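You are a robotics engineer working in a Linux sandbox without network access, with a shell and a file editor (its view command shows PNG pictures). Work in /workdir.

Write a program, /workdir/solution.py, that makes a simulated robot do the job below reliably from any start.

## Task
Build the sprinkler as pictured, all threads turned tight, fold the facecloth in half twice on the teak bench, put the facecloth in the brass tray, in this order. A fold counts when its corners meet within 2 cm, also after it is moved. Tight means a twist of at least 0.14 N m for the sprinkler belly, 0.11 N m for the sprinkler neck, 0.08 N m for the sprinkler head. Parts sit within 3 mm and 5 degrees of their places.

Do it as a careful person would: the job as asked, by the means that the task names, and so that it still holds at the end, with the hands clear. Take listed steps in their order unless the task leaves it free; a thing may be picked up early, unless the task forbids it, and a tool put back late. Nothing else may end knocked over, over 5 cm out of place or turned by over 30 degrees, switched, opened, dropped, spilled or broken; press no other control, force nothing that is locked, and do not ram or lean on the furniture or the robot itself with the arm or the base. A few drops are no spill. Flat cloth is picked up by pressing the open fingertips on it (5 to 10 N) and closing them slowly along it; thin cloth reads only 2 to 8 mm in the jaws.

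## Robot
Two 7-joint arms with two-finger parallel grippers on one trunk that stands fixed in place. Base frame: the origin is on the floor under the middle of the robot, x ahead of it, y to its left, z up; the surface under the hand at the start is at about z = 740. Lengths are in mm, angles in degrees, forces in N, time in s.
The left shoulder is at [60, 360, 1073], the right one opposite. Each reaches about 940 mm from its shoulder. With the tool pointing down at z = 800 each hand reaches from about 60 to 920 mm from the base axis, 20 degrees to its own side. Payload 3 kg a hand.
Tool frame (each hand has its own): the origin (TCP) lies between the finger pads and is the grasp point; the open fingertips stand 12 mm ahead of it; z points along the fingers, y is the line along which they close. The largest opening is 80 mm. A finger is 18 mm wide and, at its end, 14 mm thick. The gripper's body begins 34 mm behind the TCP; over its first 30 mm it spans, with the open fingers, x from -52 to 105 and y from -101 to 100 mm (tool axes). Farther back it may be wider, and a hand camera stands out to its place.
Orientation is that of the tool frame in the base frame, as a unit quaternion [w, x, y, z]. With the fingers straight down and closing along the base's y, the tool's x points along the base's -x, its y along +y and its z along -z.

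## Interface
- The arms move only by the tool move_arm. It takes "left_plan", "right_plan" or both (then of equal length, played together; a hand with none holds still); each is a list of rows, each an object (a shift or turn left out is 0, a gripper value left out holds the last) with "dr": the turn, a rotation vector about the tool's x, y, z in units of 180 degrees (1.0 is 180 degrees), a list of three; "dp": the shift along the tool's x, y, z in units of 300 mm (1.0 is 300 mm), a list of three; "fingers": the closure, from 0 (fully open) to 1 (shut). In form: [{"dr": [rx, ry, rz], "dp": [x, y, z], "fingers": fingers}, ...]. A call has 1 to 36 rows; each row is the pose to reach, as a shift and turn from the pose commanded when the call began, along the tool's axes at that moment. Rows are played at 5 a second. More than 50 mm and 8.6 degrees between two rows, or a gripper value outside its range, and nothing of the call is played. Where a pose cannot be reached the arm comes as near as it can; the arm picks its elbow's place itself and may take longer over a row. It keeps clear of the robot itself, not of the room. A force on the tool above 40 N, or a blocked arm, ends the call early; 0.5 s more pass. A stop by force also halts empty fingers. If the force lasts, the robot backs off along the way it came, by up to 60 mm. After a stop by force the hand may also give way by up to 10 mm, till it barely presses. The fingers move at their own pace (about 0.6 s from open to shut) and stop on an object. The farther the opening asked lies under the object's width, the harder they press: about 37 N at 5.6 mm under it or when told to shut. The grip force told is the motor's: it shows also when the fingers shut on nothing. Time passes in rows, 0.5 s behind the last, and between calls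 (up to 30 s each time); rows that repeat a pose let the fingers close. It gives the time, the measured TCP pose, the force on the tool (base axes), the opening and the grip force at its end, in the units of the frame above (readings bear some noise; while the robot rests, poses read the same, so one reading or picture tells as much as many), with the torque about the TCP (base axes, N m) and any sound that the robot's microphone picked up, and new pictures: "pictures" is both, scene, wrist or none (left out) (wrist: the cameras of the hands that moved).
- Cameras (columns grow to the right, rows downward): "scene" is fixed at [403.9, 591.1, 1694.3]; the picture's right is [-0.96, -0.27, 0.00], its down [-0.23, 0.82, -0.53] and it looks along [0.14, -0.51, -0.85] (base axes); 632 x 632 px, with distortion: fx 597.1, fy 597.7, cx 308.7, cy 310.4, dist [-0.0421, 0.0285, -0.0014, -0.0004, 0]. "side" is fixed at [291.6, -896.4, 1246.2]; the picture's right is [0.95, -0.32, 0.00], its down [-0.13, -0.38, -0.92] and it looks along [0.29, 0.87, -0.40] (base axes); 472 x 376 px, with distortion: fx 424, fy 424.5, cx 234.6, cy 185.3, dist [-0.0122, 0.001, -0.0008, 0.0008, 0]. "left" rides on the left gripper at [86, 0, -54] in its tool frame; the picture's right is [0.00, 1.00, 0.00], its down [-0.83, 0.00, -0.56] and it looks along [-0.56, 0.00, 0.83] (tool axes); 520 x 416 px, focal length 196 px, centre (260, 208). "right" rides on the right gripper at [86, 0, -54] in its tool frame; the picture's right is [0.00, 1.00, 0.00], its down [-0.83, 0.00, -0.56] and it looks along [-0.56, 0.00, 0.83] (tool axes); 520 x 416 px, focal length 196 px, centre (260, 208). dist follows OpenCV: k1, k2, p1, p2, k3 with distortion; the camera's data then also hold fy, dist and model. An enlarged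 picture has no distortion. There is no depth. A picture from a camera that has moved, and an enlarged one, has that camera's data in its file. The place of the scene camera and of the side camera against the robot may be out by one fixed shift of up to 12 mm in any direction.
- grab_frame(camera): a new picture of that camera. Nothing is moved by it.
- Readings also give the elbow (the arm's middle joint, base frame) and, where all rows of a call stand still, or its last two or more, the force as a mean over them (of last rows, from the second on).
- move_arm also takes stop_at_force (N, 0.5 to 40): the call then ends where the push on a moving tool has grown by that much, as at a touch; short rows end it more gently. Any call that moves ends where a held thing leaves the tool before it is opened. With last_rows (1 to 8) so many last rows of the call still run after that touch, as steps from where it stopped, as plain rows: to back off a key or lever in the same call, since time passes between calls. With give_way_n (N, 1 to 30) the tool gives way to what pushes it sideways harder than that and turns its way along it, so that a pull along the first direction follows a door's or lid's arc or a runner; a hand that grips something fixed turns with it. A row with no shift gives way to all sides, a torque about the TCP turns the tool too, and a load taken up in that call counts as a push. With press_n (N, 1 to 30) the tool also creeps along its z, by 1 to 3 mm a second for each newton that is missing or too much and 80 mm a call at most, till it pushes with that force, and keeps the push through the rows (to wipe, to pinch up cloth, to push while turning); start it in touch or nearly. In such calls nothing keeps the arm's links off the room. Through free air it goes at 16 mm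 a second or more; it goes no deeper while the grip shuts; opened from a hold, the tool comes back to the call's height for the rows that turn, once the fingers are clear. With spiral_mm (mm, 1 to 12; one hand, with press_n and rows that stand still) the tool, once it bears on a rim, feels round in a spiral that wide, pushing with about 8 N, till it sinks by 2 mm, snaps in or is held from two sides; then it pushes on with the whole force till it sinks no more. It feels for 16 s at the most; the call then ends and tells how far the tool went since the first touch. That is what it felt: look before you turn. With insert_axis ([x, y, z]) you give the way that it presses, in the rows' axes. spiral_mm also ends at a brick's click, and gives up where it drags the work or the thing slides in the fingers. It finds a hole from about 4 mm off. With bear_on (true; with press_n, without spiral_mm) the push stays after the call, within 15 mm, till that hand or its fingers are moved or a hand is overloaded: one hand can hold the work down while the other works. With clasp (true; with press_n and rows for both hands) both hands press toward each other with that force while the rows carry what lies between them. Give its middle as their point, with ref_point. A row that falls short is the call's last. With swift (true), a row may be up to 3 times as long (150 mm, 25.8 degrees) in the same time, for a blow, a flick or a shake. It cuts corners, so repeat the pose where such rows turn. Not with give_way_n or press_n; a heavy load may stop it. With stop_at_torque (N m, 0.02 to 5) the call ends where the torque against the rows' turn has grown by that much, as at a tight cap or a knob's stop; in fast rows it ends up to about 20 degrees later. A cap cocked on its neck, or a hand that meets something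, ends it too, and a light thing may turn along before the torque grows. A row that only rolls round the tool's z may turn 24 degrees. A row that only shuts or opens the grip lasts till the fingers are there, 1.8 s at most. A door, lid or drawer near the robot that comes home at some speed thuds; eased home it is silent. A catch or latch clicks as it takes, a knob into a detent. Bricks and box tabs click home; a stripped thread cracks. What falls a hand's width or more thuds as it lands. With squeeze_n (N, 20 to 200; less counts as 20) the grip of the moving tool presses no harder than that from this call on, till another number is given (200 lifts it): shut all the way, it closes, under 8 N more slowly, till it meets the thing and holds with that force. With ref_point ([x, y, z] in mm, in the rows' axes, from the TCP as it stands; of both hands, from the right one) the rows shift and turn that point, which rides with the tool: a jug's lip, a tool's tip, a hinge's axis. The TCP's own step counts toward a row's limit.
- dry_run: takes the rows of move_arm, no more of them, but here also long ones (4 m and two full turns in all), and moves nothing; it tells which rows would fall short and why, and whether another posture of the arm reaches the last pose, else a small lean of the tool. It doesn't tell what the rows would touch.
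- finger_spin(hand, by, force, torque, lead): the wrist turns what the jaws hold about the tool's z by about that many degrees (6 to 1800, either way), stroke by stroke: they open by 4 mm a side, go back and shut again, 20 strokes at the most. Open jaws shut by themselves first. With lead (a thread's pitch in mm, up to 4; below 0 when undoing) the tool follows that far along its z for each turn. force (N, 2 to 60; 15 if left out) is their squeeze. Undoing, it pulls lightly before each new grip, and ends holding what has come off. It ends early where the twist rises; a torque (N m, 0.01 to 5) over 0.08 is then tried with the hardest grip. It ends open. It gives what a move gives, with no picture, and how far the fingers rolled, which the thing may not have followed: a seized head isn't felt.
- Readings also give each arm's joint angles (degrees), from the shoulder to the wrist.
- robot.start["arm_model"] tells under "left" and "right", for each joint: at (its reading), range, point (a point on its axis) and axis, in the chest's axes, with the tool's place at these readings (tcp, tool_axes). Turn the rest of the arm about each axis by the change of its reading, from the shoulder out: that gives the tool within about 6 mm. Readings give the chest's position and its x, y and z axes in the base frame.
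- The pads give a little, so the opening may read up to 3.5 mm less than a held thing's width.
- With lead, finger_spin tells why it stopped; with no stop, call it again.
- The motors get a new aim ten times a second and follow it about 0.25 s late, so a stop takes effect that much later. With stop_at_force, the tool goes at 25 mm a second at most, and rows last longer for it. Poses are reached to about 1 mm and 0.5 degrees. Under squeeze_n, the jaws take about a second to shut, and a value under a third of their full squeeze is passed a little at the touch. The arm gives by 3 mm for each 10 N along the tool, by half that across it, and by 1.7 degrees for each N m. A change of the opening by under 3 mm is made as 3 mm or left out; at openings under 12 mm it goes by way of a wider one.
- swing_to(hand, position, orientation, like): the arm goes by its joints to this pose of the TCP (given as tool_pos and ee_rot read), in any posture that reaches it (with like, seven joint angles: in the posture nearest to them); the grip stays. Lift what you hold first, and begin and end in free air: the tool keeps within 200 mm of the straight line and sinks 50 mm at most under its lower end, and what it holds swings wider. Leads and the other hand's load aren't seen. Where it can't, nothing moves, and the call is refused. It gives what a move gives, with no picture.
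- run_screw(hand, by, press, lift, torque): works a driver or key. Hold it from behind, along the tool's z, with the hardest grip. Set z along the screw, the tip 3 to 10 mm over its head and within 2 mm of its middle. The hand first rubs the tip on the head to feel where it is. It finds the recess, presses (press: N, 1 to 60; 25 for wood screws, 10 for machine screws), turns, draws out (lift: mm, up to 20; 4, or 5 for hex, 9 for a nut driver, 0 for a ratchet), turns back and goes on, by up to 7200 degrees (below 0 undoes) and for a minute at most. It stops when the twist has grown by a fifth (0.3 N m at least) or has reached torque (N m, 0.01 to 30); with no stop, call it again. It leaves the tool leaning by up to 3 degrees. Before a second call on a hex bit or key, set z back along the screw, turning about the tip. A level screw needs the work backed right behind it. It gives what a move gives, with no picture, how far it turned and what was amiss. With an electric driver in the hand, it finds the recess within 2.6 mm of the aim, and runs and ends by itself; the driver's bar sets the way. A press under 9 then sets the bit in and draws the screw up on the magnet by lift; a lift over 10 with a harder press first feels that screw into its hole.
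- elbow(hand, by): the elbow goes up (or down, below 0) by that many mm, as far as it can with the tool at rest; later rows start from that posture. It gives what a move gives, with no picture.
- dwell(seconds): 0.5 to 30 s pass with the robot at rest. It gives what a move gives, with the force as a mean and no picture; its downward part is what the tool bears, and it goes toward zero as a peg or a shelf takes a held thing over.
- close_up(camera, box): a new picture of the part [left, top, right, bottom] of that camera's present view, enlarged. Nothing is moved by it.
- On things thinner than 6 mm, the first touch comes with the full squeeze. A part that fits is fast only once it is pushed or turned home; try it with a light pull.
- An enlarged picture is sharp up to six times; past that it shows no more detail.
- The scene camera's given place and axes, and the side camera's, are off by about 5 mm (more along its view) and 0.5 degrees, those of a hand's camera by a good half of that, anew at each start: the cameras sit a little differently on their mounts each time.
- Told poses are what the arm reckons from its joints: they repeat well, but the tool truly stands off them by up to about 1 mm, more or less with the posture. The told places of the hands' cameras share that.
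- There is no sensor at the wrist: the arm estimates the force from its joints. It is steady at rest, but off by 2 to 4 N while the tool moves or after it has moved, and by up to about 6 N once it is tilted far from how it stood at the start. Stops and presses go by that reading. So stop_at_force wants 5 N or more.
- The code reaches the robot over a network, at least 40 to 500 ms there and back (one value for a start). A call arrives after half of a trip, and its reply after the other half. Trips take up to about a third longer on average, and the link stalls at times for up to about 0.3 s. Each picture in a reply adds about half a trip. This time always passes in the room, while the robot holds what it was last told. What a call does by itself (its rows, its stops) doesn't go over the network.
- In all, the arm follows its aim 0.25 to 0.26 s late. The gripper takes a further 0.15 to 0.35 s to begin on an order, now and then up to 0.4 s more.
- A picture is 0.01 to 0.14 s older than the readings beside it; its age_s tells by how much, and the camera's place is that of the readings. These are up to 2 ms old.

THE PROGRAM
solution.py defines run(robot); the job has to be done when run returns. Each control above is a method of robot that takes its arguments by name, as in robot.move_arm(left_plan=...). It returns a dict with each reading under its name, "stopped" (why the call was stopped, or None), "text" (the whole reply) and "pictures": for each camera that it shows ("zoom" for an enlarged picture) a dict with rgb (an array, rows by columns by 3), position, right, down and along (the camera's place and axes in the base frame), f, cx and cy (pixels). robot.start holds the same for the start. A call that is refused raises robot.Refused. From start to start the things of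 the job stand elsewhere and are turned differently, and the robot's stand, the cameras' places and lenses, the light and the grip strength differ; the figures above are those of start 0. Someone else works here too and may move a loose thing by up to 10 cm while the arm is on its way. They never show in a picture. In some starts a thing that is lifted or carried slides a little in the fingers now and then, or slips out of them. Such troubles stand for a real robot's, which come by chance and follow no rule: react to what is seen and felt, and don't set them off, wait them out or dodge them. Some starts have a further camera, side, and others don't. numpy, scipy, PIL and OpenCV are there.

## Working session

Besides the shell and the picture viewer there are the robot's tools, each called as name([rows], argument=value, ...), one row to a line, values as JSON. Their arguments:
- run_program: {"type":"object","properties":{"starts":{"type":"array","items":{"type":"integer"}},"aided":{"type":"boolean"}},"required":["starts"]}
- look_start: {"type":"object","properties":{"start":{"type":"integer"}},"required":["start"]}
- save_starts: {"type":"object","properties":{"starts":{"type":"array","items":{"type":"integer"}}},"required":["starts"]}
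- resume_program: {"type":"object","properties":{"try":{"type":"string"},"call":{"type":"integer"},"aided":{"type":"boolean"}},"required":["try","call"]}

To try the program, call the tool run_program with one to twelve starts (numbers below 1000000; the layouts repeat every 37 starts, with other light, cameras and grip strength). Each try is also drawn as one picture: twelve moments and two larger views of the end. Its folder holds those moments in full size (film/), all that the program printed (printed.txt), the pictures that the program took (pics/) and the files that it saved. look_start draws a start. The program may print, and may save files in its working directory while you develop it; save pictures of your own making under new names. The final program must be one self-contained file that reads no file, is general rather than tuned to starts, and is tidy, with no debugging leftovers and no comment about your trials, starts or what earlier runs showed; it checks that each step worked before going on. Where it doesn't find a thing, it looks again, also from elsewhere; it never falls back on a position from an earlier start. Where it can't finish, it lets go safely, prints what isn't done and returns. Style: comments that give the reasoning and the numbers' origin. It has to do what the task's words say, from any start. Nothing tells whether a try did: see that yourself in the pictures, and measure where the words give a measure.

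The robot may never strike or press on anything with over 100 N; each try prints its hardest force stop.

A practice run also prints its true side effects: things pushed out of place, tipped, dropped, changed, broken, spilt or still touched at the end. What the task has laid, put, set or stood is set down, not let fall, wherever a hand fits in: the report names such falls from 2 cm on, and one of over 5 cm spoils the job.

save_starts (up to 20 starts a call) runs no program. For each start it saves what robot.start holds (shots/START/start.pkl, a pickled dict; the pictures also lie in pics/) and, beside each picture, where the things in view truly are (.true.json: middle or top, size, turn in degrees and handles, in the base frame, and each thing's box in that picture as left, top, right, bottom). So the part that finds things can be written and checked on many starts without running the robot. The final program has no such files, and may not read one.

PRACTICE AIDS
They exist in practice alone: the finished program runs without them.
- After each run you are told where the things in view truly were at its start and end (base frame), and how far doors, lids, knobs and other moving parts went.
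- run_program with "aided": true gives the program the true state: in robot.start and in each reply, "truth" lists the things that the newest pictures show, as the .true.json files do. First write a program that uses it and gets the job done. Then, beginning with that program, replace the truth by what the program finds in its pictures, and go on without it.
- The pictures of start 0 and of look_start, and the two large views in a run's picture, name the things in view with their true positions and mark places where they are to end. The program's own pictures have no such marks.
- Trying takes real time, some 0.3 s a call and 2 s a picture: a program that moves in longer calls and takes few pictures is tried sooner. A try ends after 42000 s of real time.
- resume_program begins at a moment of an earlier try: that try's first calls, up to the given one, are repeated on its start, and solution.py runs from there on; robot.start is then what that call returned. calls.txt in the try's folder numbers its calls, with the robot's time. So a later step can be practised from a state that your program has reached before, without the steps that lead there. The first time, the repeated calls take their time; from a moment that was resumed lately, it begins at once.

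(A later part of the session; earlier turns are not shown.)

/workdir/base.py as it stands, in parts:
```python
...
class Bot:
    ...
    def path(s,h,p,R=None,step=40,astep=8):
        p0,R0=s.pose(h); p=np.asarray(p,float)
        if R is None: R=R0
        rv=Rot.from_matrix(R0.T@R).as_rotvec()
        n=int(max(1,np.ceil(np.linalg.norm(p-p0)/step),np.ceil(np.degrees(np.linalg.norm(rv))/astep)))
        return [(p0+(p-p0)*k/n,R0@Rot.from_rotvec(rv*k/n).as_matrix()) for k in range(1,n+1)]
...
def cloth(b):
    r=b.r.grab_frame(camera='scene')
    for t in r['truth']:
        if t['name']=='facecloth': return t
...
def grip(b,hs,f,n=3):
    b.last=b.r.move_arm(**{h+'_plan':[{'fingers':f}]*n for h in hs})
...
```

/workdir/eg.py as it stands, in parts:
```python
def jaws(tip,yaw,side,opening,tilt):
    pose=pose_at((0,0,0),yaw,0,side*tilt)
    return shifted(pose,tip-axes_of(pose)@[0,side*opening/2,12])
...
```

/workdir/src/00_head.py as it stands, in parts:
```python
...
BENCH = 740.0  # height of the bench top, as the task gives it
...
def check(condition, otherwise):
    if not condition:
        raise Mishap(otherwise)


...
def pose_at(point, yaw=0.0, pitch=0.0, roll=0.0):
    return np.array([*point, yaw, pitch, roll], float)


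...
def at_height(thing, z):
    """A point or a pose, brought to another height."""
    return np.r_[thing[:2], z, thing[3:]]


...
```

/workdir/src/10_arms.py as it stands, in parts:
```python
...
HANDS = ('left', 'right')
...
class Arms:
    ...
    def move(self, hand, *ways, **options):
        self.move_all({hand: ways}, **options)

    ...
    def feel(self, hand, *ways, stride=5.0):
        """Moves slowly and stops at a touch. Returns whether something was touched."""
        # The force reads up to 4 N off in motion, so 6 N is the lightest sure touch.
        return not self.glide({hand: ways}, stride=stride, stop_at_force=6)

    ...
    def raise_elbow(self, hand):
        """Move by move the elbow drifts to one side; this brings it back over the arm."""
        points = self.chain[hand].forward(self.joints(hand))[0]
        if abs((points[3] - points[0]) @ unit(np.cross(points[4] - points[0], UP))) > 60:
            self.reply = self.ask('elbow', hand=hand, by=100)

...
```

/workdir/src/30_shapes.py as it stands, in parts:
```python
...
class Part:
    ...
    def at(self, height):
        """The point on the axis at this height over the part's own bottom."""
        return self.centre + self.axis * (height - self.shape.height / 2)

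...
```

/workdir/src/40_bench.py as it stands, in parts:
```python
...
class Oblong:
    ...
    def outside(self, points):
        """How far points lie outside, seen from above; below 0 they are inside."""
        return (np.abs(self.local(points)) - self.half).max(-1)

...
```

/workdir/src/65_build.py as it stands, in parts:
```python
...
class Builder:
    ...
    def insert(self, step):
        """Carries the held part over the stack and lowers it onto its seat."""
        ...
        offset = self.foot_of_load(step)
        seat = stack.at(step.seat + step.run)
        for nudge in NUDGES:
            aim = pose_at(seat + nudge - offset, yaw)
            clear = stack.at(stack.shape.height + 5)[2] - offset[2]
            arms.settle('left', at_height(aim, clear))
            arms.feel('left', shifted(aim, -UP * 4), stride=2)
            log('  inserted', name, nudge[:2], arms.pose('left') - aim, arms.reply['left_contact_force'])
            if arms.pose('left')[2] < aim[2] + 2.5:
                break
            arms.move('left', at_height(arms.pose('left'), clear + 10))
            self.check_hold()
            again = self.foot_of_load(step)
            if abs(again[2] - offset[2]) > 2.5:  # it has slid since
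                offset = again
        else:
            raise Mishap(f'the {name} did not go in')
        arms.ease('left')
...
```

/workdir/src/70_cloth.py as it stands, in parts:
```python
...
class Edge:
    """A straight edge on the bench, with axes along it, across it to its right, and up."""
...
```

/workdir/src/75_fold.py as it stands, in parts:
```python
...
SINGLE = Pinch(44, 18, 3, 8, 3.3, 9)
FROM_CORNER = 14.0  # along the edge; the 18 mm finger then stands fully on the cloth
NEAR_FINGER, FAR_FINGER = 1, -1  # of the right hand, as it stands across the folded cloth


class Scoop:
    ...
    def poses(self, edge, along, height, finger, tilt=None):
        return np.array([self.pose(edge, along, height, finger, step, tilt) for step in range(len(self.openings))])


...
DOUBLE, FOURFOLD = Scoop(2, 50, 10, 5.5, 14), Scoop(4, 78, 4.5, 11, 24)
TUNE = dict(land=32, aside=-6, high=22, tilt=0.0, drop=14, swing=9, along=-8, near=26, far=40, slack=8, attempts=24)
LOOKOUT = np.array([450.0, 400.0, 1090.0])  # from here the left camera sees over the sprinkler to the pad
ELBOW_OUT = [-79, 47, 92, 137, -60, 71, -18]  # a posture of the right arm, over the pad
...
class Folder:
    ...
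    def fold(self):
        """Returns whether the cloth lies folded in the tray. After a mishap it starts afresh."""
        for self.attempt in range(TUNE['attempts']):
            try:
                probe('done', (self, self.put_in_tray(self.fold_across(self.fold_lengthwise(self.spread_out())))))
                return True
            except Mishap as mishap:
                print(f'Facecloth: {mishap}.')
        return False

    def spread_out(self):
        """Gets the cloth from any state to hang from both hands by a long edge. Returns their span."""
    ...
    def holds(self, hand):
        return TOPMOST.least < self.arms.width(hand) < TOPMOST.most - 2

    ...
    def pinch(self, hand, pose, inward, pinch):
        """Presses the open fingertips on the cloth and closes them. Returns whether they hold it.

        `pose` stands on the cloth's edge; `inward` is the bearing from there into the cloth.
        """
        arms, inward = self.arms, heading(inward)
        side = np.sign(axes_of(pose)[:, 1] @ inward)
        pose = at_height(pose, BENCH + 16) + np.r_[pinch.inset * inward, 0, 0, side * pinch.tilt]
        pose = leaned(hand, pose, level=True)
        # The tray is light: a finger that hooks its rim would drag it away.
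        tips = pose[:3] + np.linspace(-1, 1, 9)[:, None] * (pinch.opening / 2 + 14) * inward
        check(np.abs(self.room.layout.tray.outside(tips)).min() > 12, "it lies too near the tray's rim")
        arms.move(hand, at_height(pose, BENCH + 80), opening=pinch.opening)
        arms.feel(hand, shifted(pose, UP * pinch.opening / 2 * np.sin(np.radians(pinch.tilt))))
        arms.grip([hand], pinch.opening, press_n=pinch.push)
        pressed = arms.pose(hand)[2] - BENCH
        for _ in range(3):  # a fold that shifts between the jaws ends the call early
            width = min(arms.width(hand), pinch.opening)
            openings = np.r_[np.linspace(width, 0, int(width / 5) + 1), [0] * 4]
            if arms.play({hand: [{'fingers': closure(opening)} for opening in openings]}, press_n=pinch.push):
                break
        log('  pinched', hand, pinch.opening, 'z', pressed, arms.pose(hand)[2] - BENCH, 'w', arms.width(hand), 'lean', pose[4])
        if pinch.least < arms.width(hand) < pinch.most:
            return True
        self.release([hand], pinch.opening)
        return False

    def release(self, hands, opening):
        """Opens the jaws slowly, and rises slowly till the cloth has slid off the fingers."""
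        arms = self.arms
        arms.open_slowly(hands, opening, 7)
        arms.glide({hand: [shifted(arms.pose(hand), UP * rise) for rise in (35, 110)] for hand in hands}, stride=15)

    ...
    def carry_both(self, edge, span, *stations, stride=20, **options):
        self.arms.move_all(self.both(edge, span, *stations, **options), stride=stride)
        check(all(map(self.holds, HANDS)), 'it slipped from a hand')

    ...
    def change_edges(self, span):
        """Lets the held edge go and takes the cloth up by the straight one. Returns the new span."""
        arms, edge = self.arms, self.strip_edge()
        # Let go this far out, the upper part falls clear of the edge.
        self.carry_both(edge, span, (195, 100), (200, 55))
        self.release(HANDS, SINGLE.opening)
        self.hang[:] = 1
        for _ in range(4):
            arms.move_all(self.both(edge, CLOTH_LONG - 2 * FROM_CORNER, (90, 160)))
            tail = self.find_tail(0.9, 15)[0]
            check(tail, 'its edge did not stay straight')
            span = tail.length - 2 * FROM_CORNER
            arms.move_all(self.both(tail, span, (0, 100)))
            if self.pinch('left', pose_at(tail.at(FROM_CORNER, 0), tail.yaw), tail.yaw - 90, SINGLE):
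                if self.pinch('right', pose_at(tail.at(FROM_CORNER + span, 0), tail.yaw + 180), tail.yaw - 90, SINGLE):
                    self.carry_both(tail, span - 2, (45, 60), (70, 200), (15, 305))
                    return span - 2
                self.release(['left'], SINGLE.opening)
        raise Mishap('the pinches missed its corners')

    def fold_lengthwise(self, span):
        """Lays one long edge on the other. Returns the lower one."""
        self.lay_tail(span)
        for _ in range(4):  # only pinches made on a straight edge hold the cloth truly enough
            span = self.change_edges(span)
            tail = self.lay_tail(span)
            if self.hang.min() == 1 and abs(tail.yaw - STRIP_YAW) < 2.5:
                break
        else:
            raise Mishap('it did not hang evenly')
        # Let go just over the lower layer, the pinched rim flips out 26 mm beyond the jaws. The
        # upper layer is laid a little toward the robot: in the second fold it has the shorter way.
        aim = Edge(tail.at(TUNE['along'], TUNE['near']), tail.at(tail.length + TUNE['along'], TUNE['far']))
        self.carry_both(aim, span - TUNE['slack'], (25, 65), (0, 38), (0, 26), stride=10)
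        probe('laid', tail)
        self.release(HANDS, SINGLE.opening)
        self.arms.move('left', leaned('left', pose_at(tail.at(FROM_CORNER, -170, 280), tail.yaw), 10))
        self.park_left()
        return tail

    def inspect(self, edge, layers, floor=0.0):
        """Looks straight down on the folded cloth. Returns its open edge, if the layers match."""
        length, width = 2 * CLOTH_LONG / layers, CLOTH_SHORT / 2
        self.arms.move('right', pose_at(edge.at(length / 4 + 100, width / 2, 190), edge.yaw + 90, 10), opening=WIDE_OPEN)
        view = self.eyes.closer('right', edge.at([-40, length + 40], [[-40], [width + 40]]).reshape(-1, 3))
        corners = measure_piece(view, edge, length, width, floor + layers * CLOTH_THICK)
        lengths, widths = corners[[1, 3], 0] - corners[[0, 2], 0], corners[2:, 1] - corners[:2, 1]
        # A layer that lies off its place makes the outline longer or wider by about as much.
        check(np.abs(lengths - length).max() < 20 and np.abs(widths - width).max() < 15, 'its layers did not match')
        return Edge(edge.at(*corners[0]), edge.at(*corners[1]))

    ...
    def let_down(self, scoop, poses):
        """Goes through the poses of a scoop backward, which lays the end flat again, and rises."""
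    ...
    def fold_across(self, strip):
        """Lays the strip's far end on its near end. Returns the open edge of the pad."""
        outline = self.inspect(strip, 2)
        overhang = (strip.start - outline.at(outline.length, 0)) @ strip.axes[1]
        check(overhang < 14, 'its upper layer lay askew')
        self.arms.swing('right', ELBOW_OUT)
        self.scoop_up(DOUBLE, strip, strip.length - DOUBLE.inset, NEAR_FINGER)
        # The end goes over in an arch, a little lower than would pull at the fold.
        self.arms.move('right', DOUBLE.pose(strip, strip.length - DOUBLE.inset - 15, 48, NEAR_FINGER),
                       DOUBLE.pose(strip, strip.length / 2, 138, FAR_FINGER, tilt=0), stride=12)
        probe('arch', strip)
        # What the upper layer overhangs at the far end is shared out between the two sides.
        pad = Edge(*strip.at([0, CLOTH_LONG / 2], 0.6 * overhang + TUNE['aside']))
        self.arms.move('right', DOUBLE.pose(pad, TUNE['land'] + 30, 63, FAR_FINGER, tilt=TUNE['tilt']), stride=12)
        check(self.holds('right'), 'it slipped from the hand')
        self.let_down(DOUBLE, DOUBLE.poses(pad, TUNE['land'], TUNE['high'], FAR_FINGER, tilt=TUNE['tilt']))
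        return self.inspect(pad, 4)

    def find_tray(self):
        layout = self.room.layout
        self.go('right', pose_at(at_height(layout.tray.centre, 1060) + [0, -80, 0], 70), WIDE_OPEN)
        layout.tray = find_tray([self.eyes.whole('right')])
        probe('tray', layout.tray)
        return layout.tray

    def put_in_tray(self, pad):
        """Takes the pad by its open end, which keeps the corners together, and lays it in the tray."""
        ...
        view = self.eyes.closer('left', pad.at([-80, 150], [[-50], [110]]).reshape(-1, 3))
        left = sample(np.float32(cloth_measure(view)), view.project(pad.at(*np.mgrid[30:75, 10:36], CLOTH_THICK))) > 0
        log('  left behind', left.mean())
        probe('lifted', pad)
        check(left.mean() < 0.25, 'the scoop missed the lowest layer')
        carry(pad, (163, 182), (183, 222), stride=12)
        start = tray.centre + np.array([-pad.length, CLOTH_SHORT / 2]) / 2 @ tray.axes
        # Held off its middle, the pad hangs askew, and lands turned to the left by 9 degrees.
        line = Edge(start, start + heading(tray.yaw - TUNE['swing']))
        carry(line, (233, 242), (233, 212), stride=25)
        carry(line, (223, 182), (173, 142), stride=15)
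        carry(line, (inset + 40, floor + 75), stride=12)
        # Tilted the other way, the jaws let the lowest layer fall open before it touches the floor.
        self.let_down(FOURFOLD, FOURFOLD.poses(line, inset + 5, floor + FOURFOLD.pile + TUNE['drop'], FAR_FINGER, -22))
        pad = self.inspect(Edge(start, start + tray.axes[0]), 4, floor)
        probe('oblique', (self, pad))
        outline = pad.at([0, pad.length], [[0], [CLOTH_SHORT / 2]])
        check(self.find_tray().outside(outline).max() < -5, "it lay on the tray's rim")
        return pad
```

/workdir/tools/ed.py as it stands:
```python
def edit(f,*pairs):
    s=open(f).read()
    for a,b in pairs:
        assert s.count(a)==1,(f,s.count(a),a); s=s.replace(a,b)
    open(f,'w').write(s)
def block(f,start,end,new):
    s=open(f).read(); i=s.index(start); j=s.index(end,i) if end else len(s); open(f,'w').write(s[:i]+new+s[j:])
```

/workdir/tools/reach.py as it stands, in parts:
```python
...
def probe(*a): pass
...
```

```bash
cd /workdir && python3 - <<'P'
import sys; sys.path.insert(0,'tools')
from ed import *
edit('src/75_fold.py',
("TUNE = dict(land=32, aside=-6, high=22, tilt=0.0, drop=14, swing=9, along=-8, near=26, far=40, slack=8, attempts=24)\n",""),
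("""        for self.attempt in range(TUNE['attempts']):
            try:
                probe('done', (self, self.put_in_tray(self.fold_across(self.fold_lengthwise(self.spread_out())))))
""","""        for self.attempt in range(ATTEMPTS):
            try:
                self.put_in_tray(self.fold_across(self.fold_lengthwise(self.spread_out())))
                probe('done', (self, None))
"""),
("NEAR_FINGER, FAR_FINGER = 1, -1  # of the right hand, as it stands across the folded cloth\n",
 "NEAR_FINGER, FAR_FINGER = 1, -1  # of the right hand, as it stands across the folded cloth\nATTEMPTS = 16  # how limp cloth falls is partly chance, and a fresh start harms nothing\n"),
("        pressed = arms.pose(hand)[2] - BENCH\n",""),
("'z', pressed, arms","'z', arms"),
("""        self.release(HANDS, SINGLE.opening)
        self.hang[:] = 1
""","""        self.release(HANDS, SINGLE.opening)
        self.hang[:] = 1
        arms.raise_elbow('right')  # sunk inward, it would bar the left hand's way up
"""),
("""        # Let go just over the lower layer, the pinched rim flips out 26 mm beyond the jaws. The
        # upper layer is laid a little toward the robot: in the second fold it has the shorter way.
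        aim = Edge(tail.at(TUNE['along'], TUNE['near']), tail.at(tail.length + TUNE['along'], TUNE['far']))
        self.carry_both(aim, span - TUNE['slack'], (25, 65), (0, 38), (0, 26), stride=10)
""","""        # Let go slack and just over the lower layer, the pinched rim flips out beyond the jaws, by
        # 24 mm at the left hand and 41 mm at the right. In the second fold the upper layer has the
        # shorter way round, by pi times the layers' distance; half of that is put at the near end.
        aim = Edge(tail.at(-10.5, 24), tail.at(tail.length - 10.5, 41))
        self.carry_both(aim, span - 8, (25, 65), (0, 38), (0, 26), stride=10)
"""),
("0.6 * overhang + TUNE['aside']))","0.6 * overhang - 5))"),
("""        self.arms.move('right', DOUBLE.pose(pad, TUNE['land'] + 30, 63, FAR_FINGER, tilt=TUNE['tilt']), stride=12)
        check(self.holds('right'), 'it slipped from the hand')
        self.let_down(DOUBLE, DOUBLE.poses(pad, TUNE['land'], TUNE['high'], FAR_FINGER, tilt=TUNE['tilt']))
""","""        self.arms.move('right', DOUBLE.pose(pad, 62, 63, FAR_FINGER, tilt=0), stride=12)
        check(self.holds('right'), 'it slipped from the hand')
        # The jaws hold the last 32 mm, and open just over the four layers.
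        self.let_down(DOUBLE, DOUBLE.poses(pad, 32, 22, FAR_FINGER, tilt=0))
"""),
("tray.yaw - TUNE['swing']","tray.yaw - 9"),
("FOURFOLD.pile + TUNE['drop']","FOURFOLD.pile + 14"),
("""        pad = self.inspect(Edge(start, start + tray.axes[0]), 4, floor)
        probe('oblique', (self, pad))
""","""        pad = self.inspect(Edge(start, start + tray.axes[0]), 4, floor)
        self.pat_corners(pad, floor)
        pad = self.inspect(pad, 4, floor, wider=7.5)
"""),
("""        check(self.find_tray().outside(outline).max() < -5, "it lay on the tray's rim")
        return pad
""","""        check(self.find_tray().outside(outline).max() < -5, "it lay on the tray's rim")

    def pat_corners(self, pad, floor):
        \"\"\"Presses the corners down with the shut fingers: the jaws have left them curled up.\"\"\"
        arms, pose = self.arms, pose_at(pad.at(FROM_CORNER, FROM_CORNER, floor + 70), pad.yaw + 90)
        arms.move('right', pose, opening=0)
        arms.feel('right', at_height(pose, BENCH + floor + FOURFOLD.pile + 10), stride=4)
        arms.grip(['right'], 0, press_n=6)
        arms.move('right', pose, stride=10)
"""),
("""    def inspect(self, edge, layers, floor=0.0):
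        \"\"\"Looks straight down on the folded cloth. Returns its open edge, if the layers match.\"\"\"
""","""    def inspect(self, edge, layers, floor=0.0, wider=15):
        \"\"\"Looks straight down on the folded cloth. Returns its open edge, if the layers match.

        `wider` is how much too wide it may be at its near end, where the four corners come to lie.
        \"\"\"
"""),
("""        check(np.abs(lengths - length).max() < 20 and np.abs(widths - width).max() < 15, 'its layers did not match')
""","""        check(np.abs(lengths - length).max() < 20 and np.abs(widths - width).max() < 15 and widths[0] < width + wider,
              'its layers did not match')
"""))
edit('src/65_build.py',("""            if arms.pose('left')[2] < aim[2] + 2.5:
""","""            if arms.pose('left')[2] < aim[2] + 3.8:  # on the rim, it would stand 8 mm or more too high
"""))
P
cat src/08_chain.py src/20_view.py src/35_fit.py
```

```text
# ---------------------------------------------------------------- the arms' joints and links
# Balls that fill the links, measured from pictures: the joint that they count from (0 is the
# shoulder's), two (joint's axis, distance) steps from it, and the radius. The forearm bows out
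# to one side of the wrist.
LINK_BALLS = [
    (2, (2, 50), (3, 0), 62), (3, (3, 55), (4, 0), 58), (3, (3, -55), (4, 0), 58),  # elbow
    (4, (4, 310), (5, 0), 60), (4, (4, 230), (5, 0), 60), (4, (4, 160), (5, -50), 50),  # forearm
    (4, (4, 85), (5, -85), 42), (4, (4, 0), (5, -82), 54), (4, (4, 0), (5, -30), 54),
    (4, (4, 0), (5, 8), 52), (6, (6, 140), (5, 0), 52), (6, (6, 90), (5, 0), 50),  # wrist
    (6, (6, 35), (5, 0), 52)]


class Chain:
    """One arm's kinematics, from the model that the robot tells. Angles are in degrees."""

    def __init__(self, start, hand):
        model = start['arm_model'][hand]
        chest, turn = np.array(start['chest position']), np.array(start['chest axes'])
        self.mirror = 1 if hand == 'left' else -1  # the right arm is the left one's mirror image
        self.told = np.array(model['at'], float)
        self.low, self.high = np.array(model['range'], float).T
        self.points = chest + np.array([*model['point'], model['tcp']]) @ turn
        self.axes = unit(np.array(model['axis']) @ turn)
        self.tool = (np.array(model['tool_axes']) @ turn).T

    def forward(self, joints):
        """A point on each joint's axis and, last, the TCP; the joints' axes; the tool's axes."""
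        turns = Rotation.from_rotvec(self.axes * (joints - self.told)[:, None], degrees=True).as_matrix()
        points, axes, turn = self.points.copy(), self.axes.copy(), np.eye(3)
        for k in range(7):
            axes[k] = turn @ self.axes[k]
            turn = turn @ turns[k]
            points[k + 1] = points[k] + turn @ (self.points[k + 1] - self.points[k])
        return points, axes, turn @ self.tool

    def track(self, joints, poses):
        """The joints at each of these near poses, or None if one is out of reach.

        The robot, too, turns its joints as little as it can, which sets where the elbow goes.
        """
        postures = []
        low, high = np.minimum(self.low + 3, joints - 1), np.maximum(self.high - 3, joints + 1)
        for pose, wanted in zip(poses, axes_of(poses)):
            for _ in range(6):
                points, axes, tool = self.forward(joints)
                miss = np.r_[(pose[:3] - points[7]) / 300, np.cross(tool.T, wanted.T).sum(0) / 2]
                if norm(miss) < 0.005:
                    break
                slopes = np.c_[np.cross(axes, points[7] - points[:7]) / 300, axes]
                step = slopes @ np.linalg.solve(slopes.T @ slopes + 1e-4 * np.eye(6), miss)
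                joints = joints + np.degrees(step)
            if norm(miss) > 0.005 or (joints < low).any() or (joints > high).any():
                return None
            postures.append(joints)
        return postures

    def balls(self, joints):
        """The links as balls: their centres and radii."""
        points, axes, _ = self.forward(joints)
        centres = [points[joint] + self.mirror * (axes[first] * far + axes[second] * aside)
                   for joint, (first, far), (second, aside), _ in LINK_BALLS]
        return np.array(centres), np.array([ball[3] for ball in LINK_BALLS])


# ---------------------------------------------------------------- pictures
# The hands' cameras as the task gives them: place and axes in the tool frame, size and lens.
CAMERA_PLACE = np.array([86.0, 0.0, -54.0])
CAMERA_AXES = np.array([[0, 1, 0], [-0.8267, 0, -0.5626], [-0.5626, 0, 0.8267]]).T
CAMERA_SIZE = np.array([520.0, 416.0])
CAMERA_F = 196.0


def hand_blocks(opening):
    """The hand as boxes in the tool frame, each by its lowest and its highest corner.

    Finger tips and body are the task's figures; the rest was measured from pictures.
    """
    blocks = [((-33, -101, -100), (33, 101, -34)),  # body
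              ((-52, -45, -100), (98, 45, -45)), ((0, -45, -100), (105, 45, -57)),  # the camera
              ((-86, -24, -158), (0, 24, -105))]  # the handle on the wrist
    for side in (-1, 1):
        for wide, thick, back, front in ((9, 14, -12, 12), (11, 27, -34, -10)):
            y = sorted((side * opening / 2, side * (opening / 2 + thick)))
            blocks.append(((-wide, y[0], back), (wide, y[1], front)))
    return np.array(blocks, float)


def sample(image, pixels):
    """The image at fractional pixels, given in an array of any shape."""
    flat = pixels.reshape(-1, 2).astype(np.float32)
    rows = -(-len(flat) // 4096)  # cv2.remap takes no side over 32767
    grid = np.resize(flat, (rows, min(len(flat), 4096), 2))
    values = cv2.remap(image, grid, None, cv2.INTER_LINEAR, borderMode=cv2.BORDER_REPLICATE)
    depth = image.shape[2:]
    return values.reshape(-1, *depth)[:len(flat)].reshape(pixels.shape[:-1] + depth)


class View:
    """A picture of a hand's camera with its geometry. Pixel centres lie on whole numbers."""

    def __init__(self, picture, mount, opening):
        self.rgb = picture['rgb']
        self.told_place = np.array(picture['position'], float)
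        self.told_axes = np.array([picture['right'], picture['down'], picture['along']], float).T
        self.f = picture['f']
        self.centre = np.array([picture['cx'], picture['cy']]) - 0.5
        self.remount(mount)
        smooth = cv2.GaussianBlur(self.rgb.astype(np.float32), (0, 0), 0.9)
        # Brightness counts less than hue for edges: polished metal is full of highlights.
        self.lab = cv2.cvtColor(smooth / 255, cv2.COLOR_RGB2Lab) * np.float32([0.7, 1, 1])
        # Ratios of the channels do not change with the light's strength; 8 tames dark grain.
        red, green, blue = np.log(smooth + 8).transpose(2, 0, 1)
        self.hue = np.dstack([red - green, blue - green])
        self.light = green
        self.free = self.past_the_hand(opening)

    def past_the_hand(self, opening):
        """1 where the picture shows the room and 0 where the hand's own fingers or body are."""
        free = np.ones(self.rgb.shape[:2], np.uint8)
        blocks = hand_blocks(opening) + np.array([-2.5, 2.5])[:, None]
        for block in np.delete(blocks, [1, 2, 3], axis=0):
            local = (np.array(list(itertools.product(*block.T))) - CAMERA_PLACE) @ CAMERA_AXES
            pixels = self.centre + self.f * local[:, :2] / np.maximum(local[:, 2:], 5.0)
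            cv2.fillConvexPoly(free, cv2.convexHull(pixels.astype(np.int32)), 0)
        free[[0, -1]] = free[:, [0, -1]] = 0
        return free

    def remount(self, mount):
        """Corrects the told pose by a shift (mm) and a turn (radians) in the camera's axes."""
        self.place = self.told_place + self.told_axes @ mount[:3]
        self.axes = self.told_axes @ Rotation.from_rotvec(mount[3:]).as_matrix()

    def project(self, points):
        local = (points - self.place) @ self.axes
        return self.centre + self.f * local[..., :2] / np.maximum(local[..., 2:], 1.0)

    def rays(self, pixels):
        flat = (pixels - self.centre) / self.f
        return unit(flat @ self.axes[:, :2].T + self.axes[:, 2])

    def on_level(self, pixels, z):
        rays = self.rays(pixels)
        return self.place + rays * (z - self.place[2]) / np.minimum(rays[..., 2:], -1e-3)

    def shows(self, pixels):
        return sample(self.free, pixels) > 0

    def scale(self, point):
        """Pixels to the mm at that point."""
        return self.f / ((point - self.place) @ self.axes[:, 2])


class Eyes:
    """Takes pictures with the hands' cameras."""

    def __init__(self, arms):
        self.arms = arms
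        self.mount = {hand: np.zeros(6) for hand in HANDS}

    def whole(self, hand):
        picture = self.arms.robot.grab_frame(camera=hand)['pictures'][hand]
        return View(picture, self.mount[hand], self.arms.width(hand))

    def closer(self, hand, points, tiles=1):
        """An enlarged picture that holds these points, put together from tiles by tiles."""
        pose = self.arms.pose(hand)
        local = ((points - pose[:3]) @ axes_of(pose) - CAMERA_PLACE) @ CAMERA_AXES
        pixels = CAMERA_SIZE / 2 + CAMERA_F * local[:, :2] / np.maximum(local[:, 2:], 1.0)
        # Past six times a picture shows no more. Sizes of 10 by 8 keep the tiles on whole pixels.
        share = np.clip((np.ptp(pixels, axis=0) / CAMERA_SIZE).max(), 1 / 6, 1)
        tile = np.array([10, 8]) * min(np.ceil(share * 52 / tiles), 52 // tiles)
        corner = (pixels.min(0) + pixels.max(0) - tile * tiles) / 2
        corner = np.clip(corner, 0, CAMERA_SIZE - tile * tiles).round()
        pictures = [[self.arms.robot.close_up(
            camera=hand, box=[*map(float, corner + tile * (i, j)), *map(float, corner + tile * (i + 1, j + 1))]
        )['pictures']['zoom'] for i in range(tiles)] for j in range(tiles)]
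        rgb = np.vstack([np.hstack([picture['rgb'] for picture in row]) for row in pictures])
        return View({**pictures[0][0], 'rgb': rgb}, self.mount[hand], self.arms.width(hand))


def match_edges(view, part, window):
    """Looks for the picture's edge up to `window` mm either side of each edge of the part.

    Returns the model's points, their normals in the picture, the pixels where the edges were
    found, and how clear each was, from 0 to 1.
    """
    points, ways = part.edges(view.place)
    pixels = view.project(points)
    along = unit(view.project(points + 0.1 * ways) - pixels)
    normals = along[:, ::-1] * [1, -1]
    span = max(window * view.scale(part.centre), 1.5)
    offsets = np.linspace(-span, span, 13)
    spots = pixels[:, None] + offsets[:, None] * normals[:, None]
    pitch = max(span / 6, 1.0)

    def change(way):
        step = pitch * way[:, None]
        return norm(sample(view.lab, spots + step) - sample(view.lab, spots - step))

    # An edge that runs the wrong way is another thing's edge.
    strength = np.maximum(change(normals) - change(along), 0)
    strength = strength / (strength + 5) * view.shows(spots)
    best = (strength * np.exp(-0.5 * (offsets / span) ** 2))[:, 1:-1].argmax(1) + 1
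    before, peak, after = np.take_along_axis(strength, best[:, None] + [-1, 0, 1], 1).T
    nudge = np.clip(0.5 * (after - before) / np.maximum(2 * peak - before - after, 1e-3), -0.5, 0.5)
    found = pixels + (offsets[best] + nudge * span / 6)[:, None] * normals
    shown = view.shows(pixels)
    return points[shown], normals[shown], found[shown], peak[shown]


def edge_support(views, part):
    """How well the pictures show the part's edges just where they should be, from 0 to 1."""
    peaks = np.concatenate([match_edges(view, part, 0.4)[3] for view in views])
    return peaks.sum() / (len(peaks) + 20)


def align(views, part, free, windows=(4, 3, 2, 1.5, 1, 0.7), mount=None):
    """Moves a part till its edges lie on those in the pictures, by Gauss-Newton steps.

    `free` says how far x, y, z (mm) and the axis (degrees) may be out. With `mount`, the
    camera's mount is corrected too, in place.
    """
    start = part
    # The task puts the hand cameras' errors at about 3 mm and 0.3 degrees.
    spread = np.r_[free[:3], np.radians([free[3]] * 2), [3, 3, 4, 0.005, 0.005, 0.005]] + 1e-6
    count = 5 if mount is None else 11
    for window in windows:
        sideways = part.frame(UP)[:2]
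        strayed = np.r_[part.centre - start.centre, sideways @ np.cross(start.axis, part.axis),
                        np.zeros(6) if mount is None else mount]
        # A fit is trusted to about the window's width, since errors along an edge go together.
        matrix = np.diag(window ** 2 / spread ** 2)
        vector = -matrix @ strayed
        for view in views:
            points, normals, found, clear = match_edges(view, part, window)
            if len(points) < 10:
                continue
            scale = view.scale(part.centre)
            miss = ((found - view.project(points)) * normals).sum(1) / scale
            # The plane through the eye and an edge: moving a point across it moves the edge.
            across = np.c_[normals, -((found - view.centre) * normals).sum(1) / view.f]
            local = (points - view.place) @ view.axes
            across *= (view.f / scale / local[:, 2])[:, None]
            pull = across @ view.axes.T
            slopes = np.c_[pull, np.cross(points - part.centre, pull) @ sideways.T,
                           -across, -np.cross(local, across)]
            weight = clear ** 2 / (1 + (miss / (0.5 * window)) ** 2)
            matrix += slopes.T @ (slopes * weight[:, None])
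            vector += slopes.T @ (miss * weight)
        step = np.linalg.solve(matrix[:count, :count], vector[:count])
        turn = Rotation.from_rotvec(step[3:5] @ sideways)
        part = Part(part.shape, part.centre + step[:3], turn.apply(part.axis))
        if mount is not None:
            mount += step[5:]
            for view in views:
                view.remount(mount)
    return part
```

```bash
cd /workdir && cat src/30_shapes.py src/40_bench.py
```

```text
# ---------------------------------------------------------------- the sprinkler's parts
class Shape:
    """A turned part, by its half section: (height, radius) from the bottom round to the top."""

    def __init__(self, name, section, rests):
        self.name, self.rests = name, rests
        self.section = np.array(section, float)
        self.height, self.radius = self.section.max(0)
        self.section[:, 0] -= self.height / 2
        self.reach = norm(self.section).max()
        self.solid = np.zeros((int(self.radius * 4) + 3, int(self.height * 4) + 5), np.uint8)
        cv2.fillPoly(self.solid, [self.cells(self.section).round().astype(np.int32)], 1)
        self.solid = cv2.erode(self.solid, np.ones((3, 3), np.uint8))
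        self.prepare_edges(spacing=self.reach / 20)
        levels = np.linspace(1.5, self.height - 1.5, int(self.height / self.reach * 4) + 1)
        widths = [np.flatnonzero(self.solid[:, int(4 * z + 2)]).max() / 4 for z in levels]
        self.lining = np.c_[levels - self.height / 2, np.array(widths) - 1]

    def cells(self, section):
        return (section + [self.height / 2 + 0.5, 0]) * 4

    def prepare_edges(self, spacing):
        """Points on the flanks, which show as the outline, and on the rims between them."""
        sides = np.diff(self.section, axis=0)
        normals = unit(sides[:, ::-1] * [-1, 1])
        flanks, rims = [], []
        for start, side, normal in zip(self.section, sides, normals):
            if normal[1] > 0.1:
                count = int(norm(side) / spacing) + 1
                flanks += [[*(start + side * (k + 0.5) / count), *normal] for k in range(count)]
        for corner, before, after in zip(self.section[1:], normals, normals[1:]):
            if before[0] * after[1] < before[1] * after[0]:  # an outer corner
                angles = np.linspace(0, 2 * np.pi, int(2 * np.pi * corner[1] / spacing), False)
                rims += [[*corner, angle, *before, *after] for angle in angles]
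        self.flanks, self.rims = np.array(flanks), np.array(rims)

    def edges(self, across, up):
        """Points and directions of the edges that an eye at (across, 0, up) of the part sees."""
        z, r, normal_z, normal_r = self.flanks.T
        cosine = (r - normal_z * (up - z) / normal_r) / max(across, 1e-6)
        z, r, normal_z, normal_r = np.tile(self.flanks[np.abs(cosine) < 1], (2, 1)).T
        angle = np.outer([-1, 1], np.arccos(cosine[np.abs(cosine) < 1])).ravel()
        points = [np.c_[r * np.cos(angle), r * np.sin(angle), z]]
        ways = [np.c_[-normal_z * np.cos(angle), -normal_z * np.sin(angle), normal_r]]

        z, r, angle = self.rims[:, :3].T
        sight = np.c_[up - z, across * np.cos(angle) - r]
        before, after = self.rims[:, 3:5], self.rims[:, 5:]
        seen = ((sight * before).sum(1) > 0).astype(int) + ((sight * after).sum(1) > 0)
        # Between two faces in view, only a corner sharper than 45 degrees shows as an edge.
        edge = (seen == 1) | ((seen == 2) & ((before * after).sum(1) < 0.7))
        points.append(np.c_[r * np.cos(angle), r * np.sin(angle), z][edge])
        ways.append(np.c_[-np.sin(angle), np.cos(angle), 0 * z][edge])

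        points, ways = np.vstack(points), np.vstack(ways)
        toward = unit([across, 0, up] - points)[:, None]
        probes = points[:, None] + toward * np.geomspace(0.8, 2 * self.reach, 24)[:, None]
        section = np.stack([probes[..., 2], np.hypot(probes[..., 0], probes[..., 1])], -1)
        clear = ~sample(self.solid, self.cells(section)).any(1)
        return points[clear], ways[clear]

    def centre_height(self, axis):
        """How far the middle is above a level surface that the part rests on."""
        return (self.section @ [-axis[2], np.hypot(axis[0], axis[1])]).max()


class Part:
    """A shape at its middle, with the unit vector from its bottom to its top."""

    def __init__(self, shape, centre, axis=UP):
        self.shape, self.centre, self.axis = shape, np.array(centre, float), unit(np.array(axis))

    @property
    def tilt(self):
        return np.degrees(np.arccos(np.clip(self.axis[2], -1, 1)))

    def at(self, height):
        """The point on the axis at this height over the part's own bottom."""
        return self.centre + self.axis * (height - self.shape.height / 2)

    def frame(self, toward):
        across = unit(np.cross(self.axis, toward + [1e-4, 2e-4, 3e-4]))
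        return np.array([np.cross(across, self.axis), across, self.axis])

    def rings(self, section=None, count=24):
        z, r = (self.shape.section if section is None else section).T[..., None]
        angle = np.linspace(0, 2 * np.pi, count, False)
        local = np.stack(np.broadcast_arrays(r * np.cos(angle), r * np.sin(angle), z), -1)
        return self.centre + local @ self.frame(UP)

    def surface(self):
        section = self.shape.section
        return self.rings(np.vstack([np.linspace(a, b, int(norm(b - a) / 5) + 1, False)
                                     for a, b in zip(section, section[1:])])).reshape(-1, 3)

    def envelope(self, margin):
        """Points all round the part, a margin away from it."""
        rings = self.rings(count=8).reshape(-1, 1, 3)
        return (rings + margin * np.vstack([np.eye(3), -np.eye(3)])).reshape(-1, 3)

    def carried(self, start, end):
        """The part after the hand that holds it has gone from one pose to another."""
        turn = axes_of(end) @ axes_of(start).T
        return Part(self.shape, end[:3] + turn @ (self.centre - start[:3]), turn @ self.axis)

    def skin(self):
        """Points spread just under the outer surface."""
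        return self.rings(self.shape.lining, 8).reshape(-1, 3)

    def edges(self, eye):
        frame = self.frame(eye - self.centre)
        across, _, up = frame @ (eye - self.centre)
        points, ways = self.shape.edges(across, up)
        return self.centre + points @ frame, ways @ frame

    def paint(self, canvas, project):
        rings = project(self.rings())
        for pair in zip(rings, rings[1:]):
            hull = cv2.convexHull((np.vstack(pair) * 16).astype(np.int32))
            cv2.fillConvexPoly(canvas, hull, 1, shift=4)
        return canvas


# Sections measured from pictures. "rests" are the tilts at which a part can come to lie,
# on the flat or against the board's edge.
FOOT = Shape('foot', [
    (0, 0), (0, 35), (3.8, 35.7), (9.2, 22.1), (16.8, 10.8), (22.1, 10.4), (27.5, 14.2), (30.2, 15),
    (30.2, 3.9), (37, 3.9), (38, 2.9), (38, 0)], rests=[0])
BELLY = Shape('belly', [
    (9, 0), (9, 4.3), (0, 5.4), (0, 17), (3.7, 16.5), (14.5, 25.2), (23.5, 29), (37.3, 28.3),
    (47.6, 22), (56.3, 10.5), (62, 10), (72, 9.5), (72, 7.2), (55, 7.2), (55, 0)],
    rests=[0, 70, 99, 125])
THIMBLE = Shape('thimble', [
    (0, 0), (0, 5.4), (0.8, 6.5), (14, 6.5), (14, 9.9), (16, 9.9), (16, 7), (24, 6.6), (24, 0)],
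    rests=[0, 76, 110, 180])
NECK = Shape('neck', [
    (22, 0), (22, 10.3), (0, 11.5), (0, 15.8), (12, 15.7), (22.2, 11.4), (58.1, 5.8), (60.4, 10.3),
    (63, 10.3), (63, 6), (100, 6), (100, 4.2), (108, 4.1), (108, 0)], rests=[0, 94])
COLLAR = Shape('collar', [
    (3, 7), (0, 7), (0, 14.6), (10, 14.3), (10, 12.5), (3, 11), (3, 7)],
    rests=[0, 33, 90, 147, 180])
HEAD = Shape('head', [
    (9, 0), (9, 4.3), (0, 4.7), (0, 9.5), (6.9, 9.3), (13, 13.3), (21.3, 12.4), (26, 8), (26, 0)],
    rests=[0, 75, 94, 134, 180])

# The leaflet's steps. A seat is the height of the part's bottom over the foot's. The top grip is
# the TCP's height over the part's bottom, with the part upright in the pads' grooves, and the
# width there; side grips are the heights at which the pads may touch. A thread's twist is the
# task's figure plus 0.03 N m for the error of the reading. The head's passes through all three
# threads, so it is raised to the belly's figure plus twice that error.
Thread = namedtuple('Thread', 'pitch turns twist')


class Step(namedtuple('Step', 'shape seat top_grip side_grips thread')):
    @property
    def run(self):
        """How far over its seat the part stands before it is turned in."""
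        return self.thread.pitch * self.thread.turns if self.thread else 0.0


STEPS = [
    Step(BELLY, 30, (70, 19), [31], Thread(1.5, 2.8, 0.17)),
    Step(THIMBLE, 88, (29, 13), [15], None),
    Step(NECK, 92, (78, 12), [80, 36], Thread(2.0, 3.0, 0.14)),
    Step(COLLAR, 155, (14, 29), [5, 7.5], None),
    Step(HEAD, 192, (16, 26), [13, 18], Thread(1.0, 2.4, 0.20)),
]


def stacked(steps):
    """The shape of the foot with these steps built on it."""
    canvas = np.zeros((400, 2300), np.uint8)  # ten cells to the mm
    for shape, seat in [(FOOT, 0)] + [(step.shape, step.seat) for step in steps]:
        cells = (shape.section + [seat + shape.height / 2, 0]) * 10
        cv2.fillPoly(canvas, [cells.round().astype(np.int32)], 1)
    canvas = ndimage.binary_closing(np.pad(canvas, 20), iterations=12)[20:, 20:]  # the threads' play
    contours, _ = cv2.findContours(np.uint8(canvas), cv2.RETR_EXTERNAL, cv2.CHAIN_APPROX_NONE)
    outline = max(contours, key=len)[:, 0]  # from the corner at (0, 0), outward first
    top = np.flatnonzero(outline[:, 1] == 0)[1]
    return Shape('foot', cv2.approxPolyDP(outline[:top + 1], 2, False)[:, 0] / 10, rests=[0])


STACKS = [stacked(STEPS[:count]) for count in range(len(STEPS) + 1)]


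def stack_at(point, count):
    """The foot with so many parts on it, standing on the board."""
    return Part(STACKS[count], at_height(point, BOARD_TOP + STACKS[count].height / 2))


# ---------------------------------------------------------------- the bench and what stands on it
# Hues as log(red / green) and log(blue / green). The teak's own is measured in each picture,
# and the others count from it, which takes out the colour of the light.
TEAK_HUE = np.array([0.29, -0.44])
BOARD_HUE = np.array([-0.40, 0.45])
PAPER_HUE = np.array([-0.26, 0.35])
BOARD_TOP, TRAY_FLOOR, TRAY_RIM = BENCH + 10, BENCH + 4, BENCH + 18
BOARD_SIZE, TRAY_SIZE = (300, 220), (280, 210)
BENCH_LENGTH = 1295.0
LEAFLET_WIDTH = 420.0
LEAFLET_SECTION = np.array([(0, 0), (134, 265), (193, 0)], float)  # depth and height of the easel


def likeness(hue, wanted, spread=0.11):
    return np.exp(-0.5 * (norm(hue - wanted) / spread) ** 2)


def commonest(hues, guess):
    """The peak of these hues that lies nearest to a guess."""
    for reach in (0.2, 0.12, 0.08):
        near = hues[norm(hues - guess) < reach]
        guess = np.median(near, axis=0) if len(near) > 50 else guess
    return guess


def tint(view):
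    """The picture's hues, counted from the teak's."""
    return view.hue - commonest(view.hue[::4, ::4].reshape(-1, 2), TEAK_HUE)


class Oblong:
    """A level rectangle."""

    def __init__(self, centre, yaw, size):
        self.centre, self.yaw, self.half = np.array(centre, float), yaw, np.array(size) / 2
        self.axes = np.array([heading(yaw), heading(yaw + 90)])

    def local(self, points):
        return (points - self.centre) @ self.axes.T

    def outside(self, points):
        """How far points lie outside, seen from above; below 0 they are inside."""
        return (np.abs(self.local(points)) - self.half).max(-1)

    def corners(self, margin=0.0):
        signs = np.array([(-1, -1), (1, -1), (1, 1), (-1, 1)])
        return self.centre + signs * (self.half + margin) @ self.axes

    def rim(self, z):
        corners = self.corners()
        points = np.linspace(corners, np.roll(corners, 1, axis=0), 50).reshape(-1, 3)
        return points * [1, 1, 0] + z * UP


class Chart:
    """A level grid; rows run along x and columns along y."""

    def __init__(self, low, high, step):
        self.step = step
        self.x, self.y = (np.arange(low[k], high[k], step) for k in (0, 1))

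    def points(self, z):
        return np.stack(np.broadcast_arrays(self.x[:, None], self.y, z), -1)

    def draw(self, views, measure, z):
        """A measure of the pictures, as the mean over those that show each cell; else 0."""
        total, count = 0.0, 0.0
        for view in views:
            pixels = view.project(self.points(z))
            shown = view.shows(pixels)
            total = total + shown * sample(np.float32(measure(view)), pixels)
            count = count + shown
        return np.float32(total / np.maximum(count, 1))

    def find_oblong(self, views, measure, size, z, yaws):
        """Where the measure is high inside such a rectangle and low round it; and how clearly."""
        drawn = self.draw(views, measure, z)
        reach = self.step * int(np.hypot(*size) / 2 / self.step + 8)
        around = Chart([-reach] * 2, [reach + 1] * 2, self.step).points(0.0)
        best = (None, -1.0)
        for yaw in yaws:
            outside = Oblong((0, 0, 0), yaw, size).outside(around)
            kernel = np.float32(-outside * np.exp(-0.5 * (outside / 6) ** 2))
            score = cv2.filter2D(drawn, -1, kernel / np.abs(kernel).sum(),
                                 borderType=cv2.BORDER_CONSTANT)
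            i, j = np.unravel_index(score.argmax(), score.shape)
            if score[i, j] > best[1]:
                best = (Oblong((self.x[i], self.y[j], z), yaw, size), score[i, j])
        return best


def find_outline(name, views, measure, size, z, beyond=150.0, least=0.3):
    """Finds a rectangular thing anywhere before the robot: first roughly, then to 1.5 mm."""
    rough, _ = Chart((beyond, -500), (1000, 700), 5.0).find_oblong(
        views, measure, size, z, np.arange(-36, 37, 3))
    reach = max(size) / 2 + 70
    fine, clear = Chart(rough.centre - reach, rough.centre + reach, 1.5).find_oblong(
        views, measure, size, z, rough.yaw + np.arange(-3, 3.1, 0.75))
    if clear < least:
        raise Mishap(f'the {name} was not seen')
    return fine


def teak_measure(view):
    return likeness(tint(view), 0)


def find_tray(views):
    def measure(view):
        # The brass shows yellow or, where it mirrors a lamp, white; but never bluish and dim.
        # The cloth is as wide as the tray is long, so it must count neither way.
        hue = tint(view)
        return (1 - 2 * np.maximum(likeness(hue, 0), likeness(hue, BOARD_HUE))) * (pink_measure(view) <= 0)
    return find_outline('tray', views, measure, TRAY_SIZE, TRAY_RIM - 4)


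def showing(hue):
    return lambda view: likeness(tint(view), hue) - teak_measure(view)


def find_board(views):
    board = find_outline('board', views, showing(BOARD_HUE), np.array(BOARD_SIZE) - 6, BOARD_TOP)
    board.half += 3  # its edge is bare
    return board


class Layout:
    """Where the bench ends, and where the board, the tray and the leaflet are."""

    def __init__(self, views):
        self.board, self.tray = find_board(views), find_tray(views)
        # The leaflet leans back, so only the strip along its foot lies where the chart puts it.
        self.leaflet = find_outline('leaflet', views, showing(PAPER_HUE), (30, LEAFLET_WIDTH),
                                    BENCH + 5, beyond=self.board.centre[0] + 160, least=0.15)
        # The bench stands square to the robot, with a wall at its left end.
        chart = Chart((150, self.board.centre[1] - 400), (800, self.board.centre[1] + 700), 2.0)
        teak = chart.draw(views, lambda view: 2 * teak_measure(view) - 1, BENCH)
        rise = ndimage.gaussian_filter1d(teak.mean(1), 2, order=1)
        self.front = chart.x[(rise * (chart.x < self.board.centre[0] - 120)).argmax()]
        fall = ndimage.gaussian_filter1d(teak[chart.x > self.front].mean(0), 3, order=1)
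        self.wall = chart.y[(fall * (chart.y > self.board.centre[1] + 200)).argmin()]

    def floor(self, points):
        """The height of the surface under these points."""
        return np.select([self.tray.outside(points) < 0, self.board.outside(points) < 0],
                         [TRAY_RIM, BOARD_TOP], BENCH)

    def easel(self):
        """Points all over the leaflet."""
        depth, height = np.vstack([np.linspace(a, b, 16) for a, b in
                                   zip(LEAFLET_SECTION, LEAFLET_SECTION[1:])]).T[..., None]
        front = at_height(self.leaflet.centre, BENCH) - self.leaflet.half[0] * self.leaflet.axes[0]
        section = front + depth * self.leaflet.axes[0] + height * UP
        along = np.linspace(-1, 1, 24)[:, None, None] * (LEAFLET_WIDTH / 2 + 8) * self.leaflet.axes[1]
        return (section + along).reshape(-1, 3)

    def solids(self):
        return np.vstack([self.board.rim(BOARD_TOP), self.tray.rim(TRAY_RIM), self.easel()])
```

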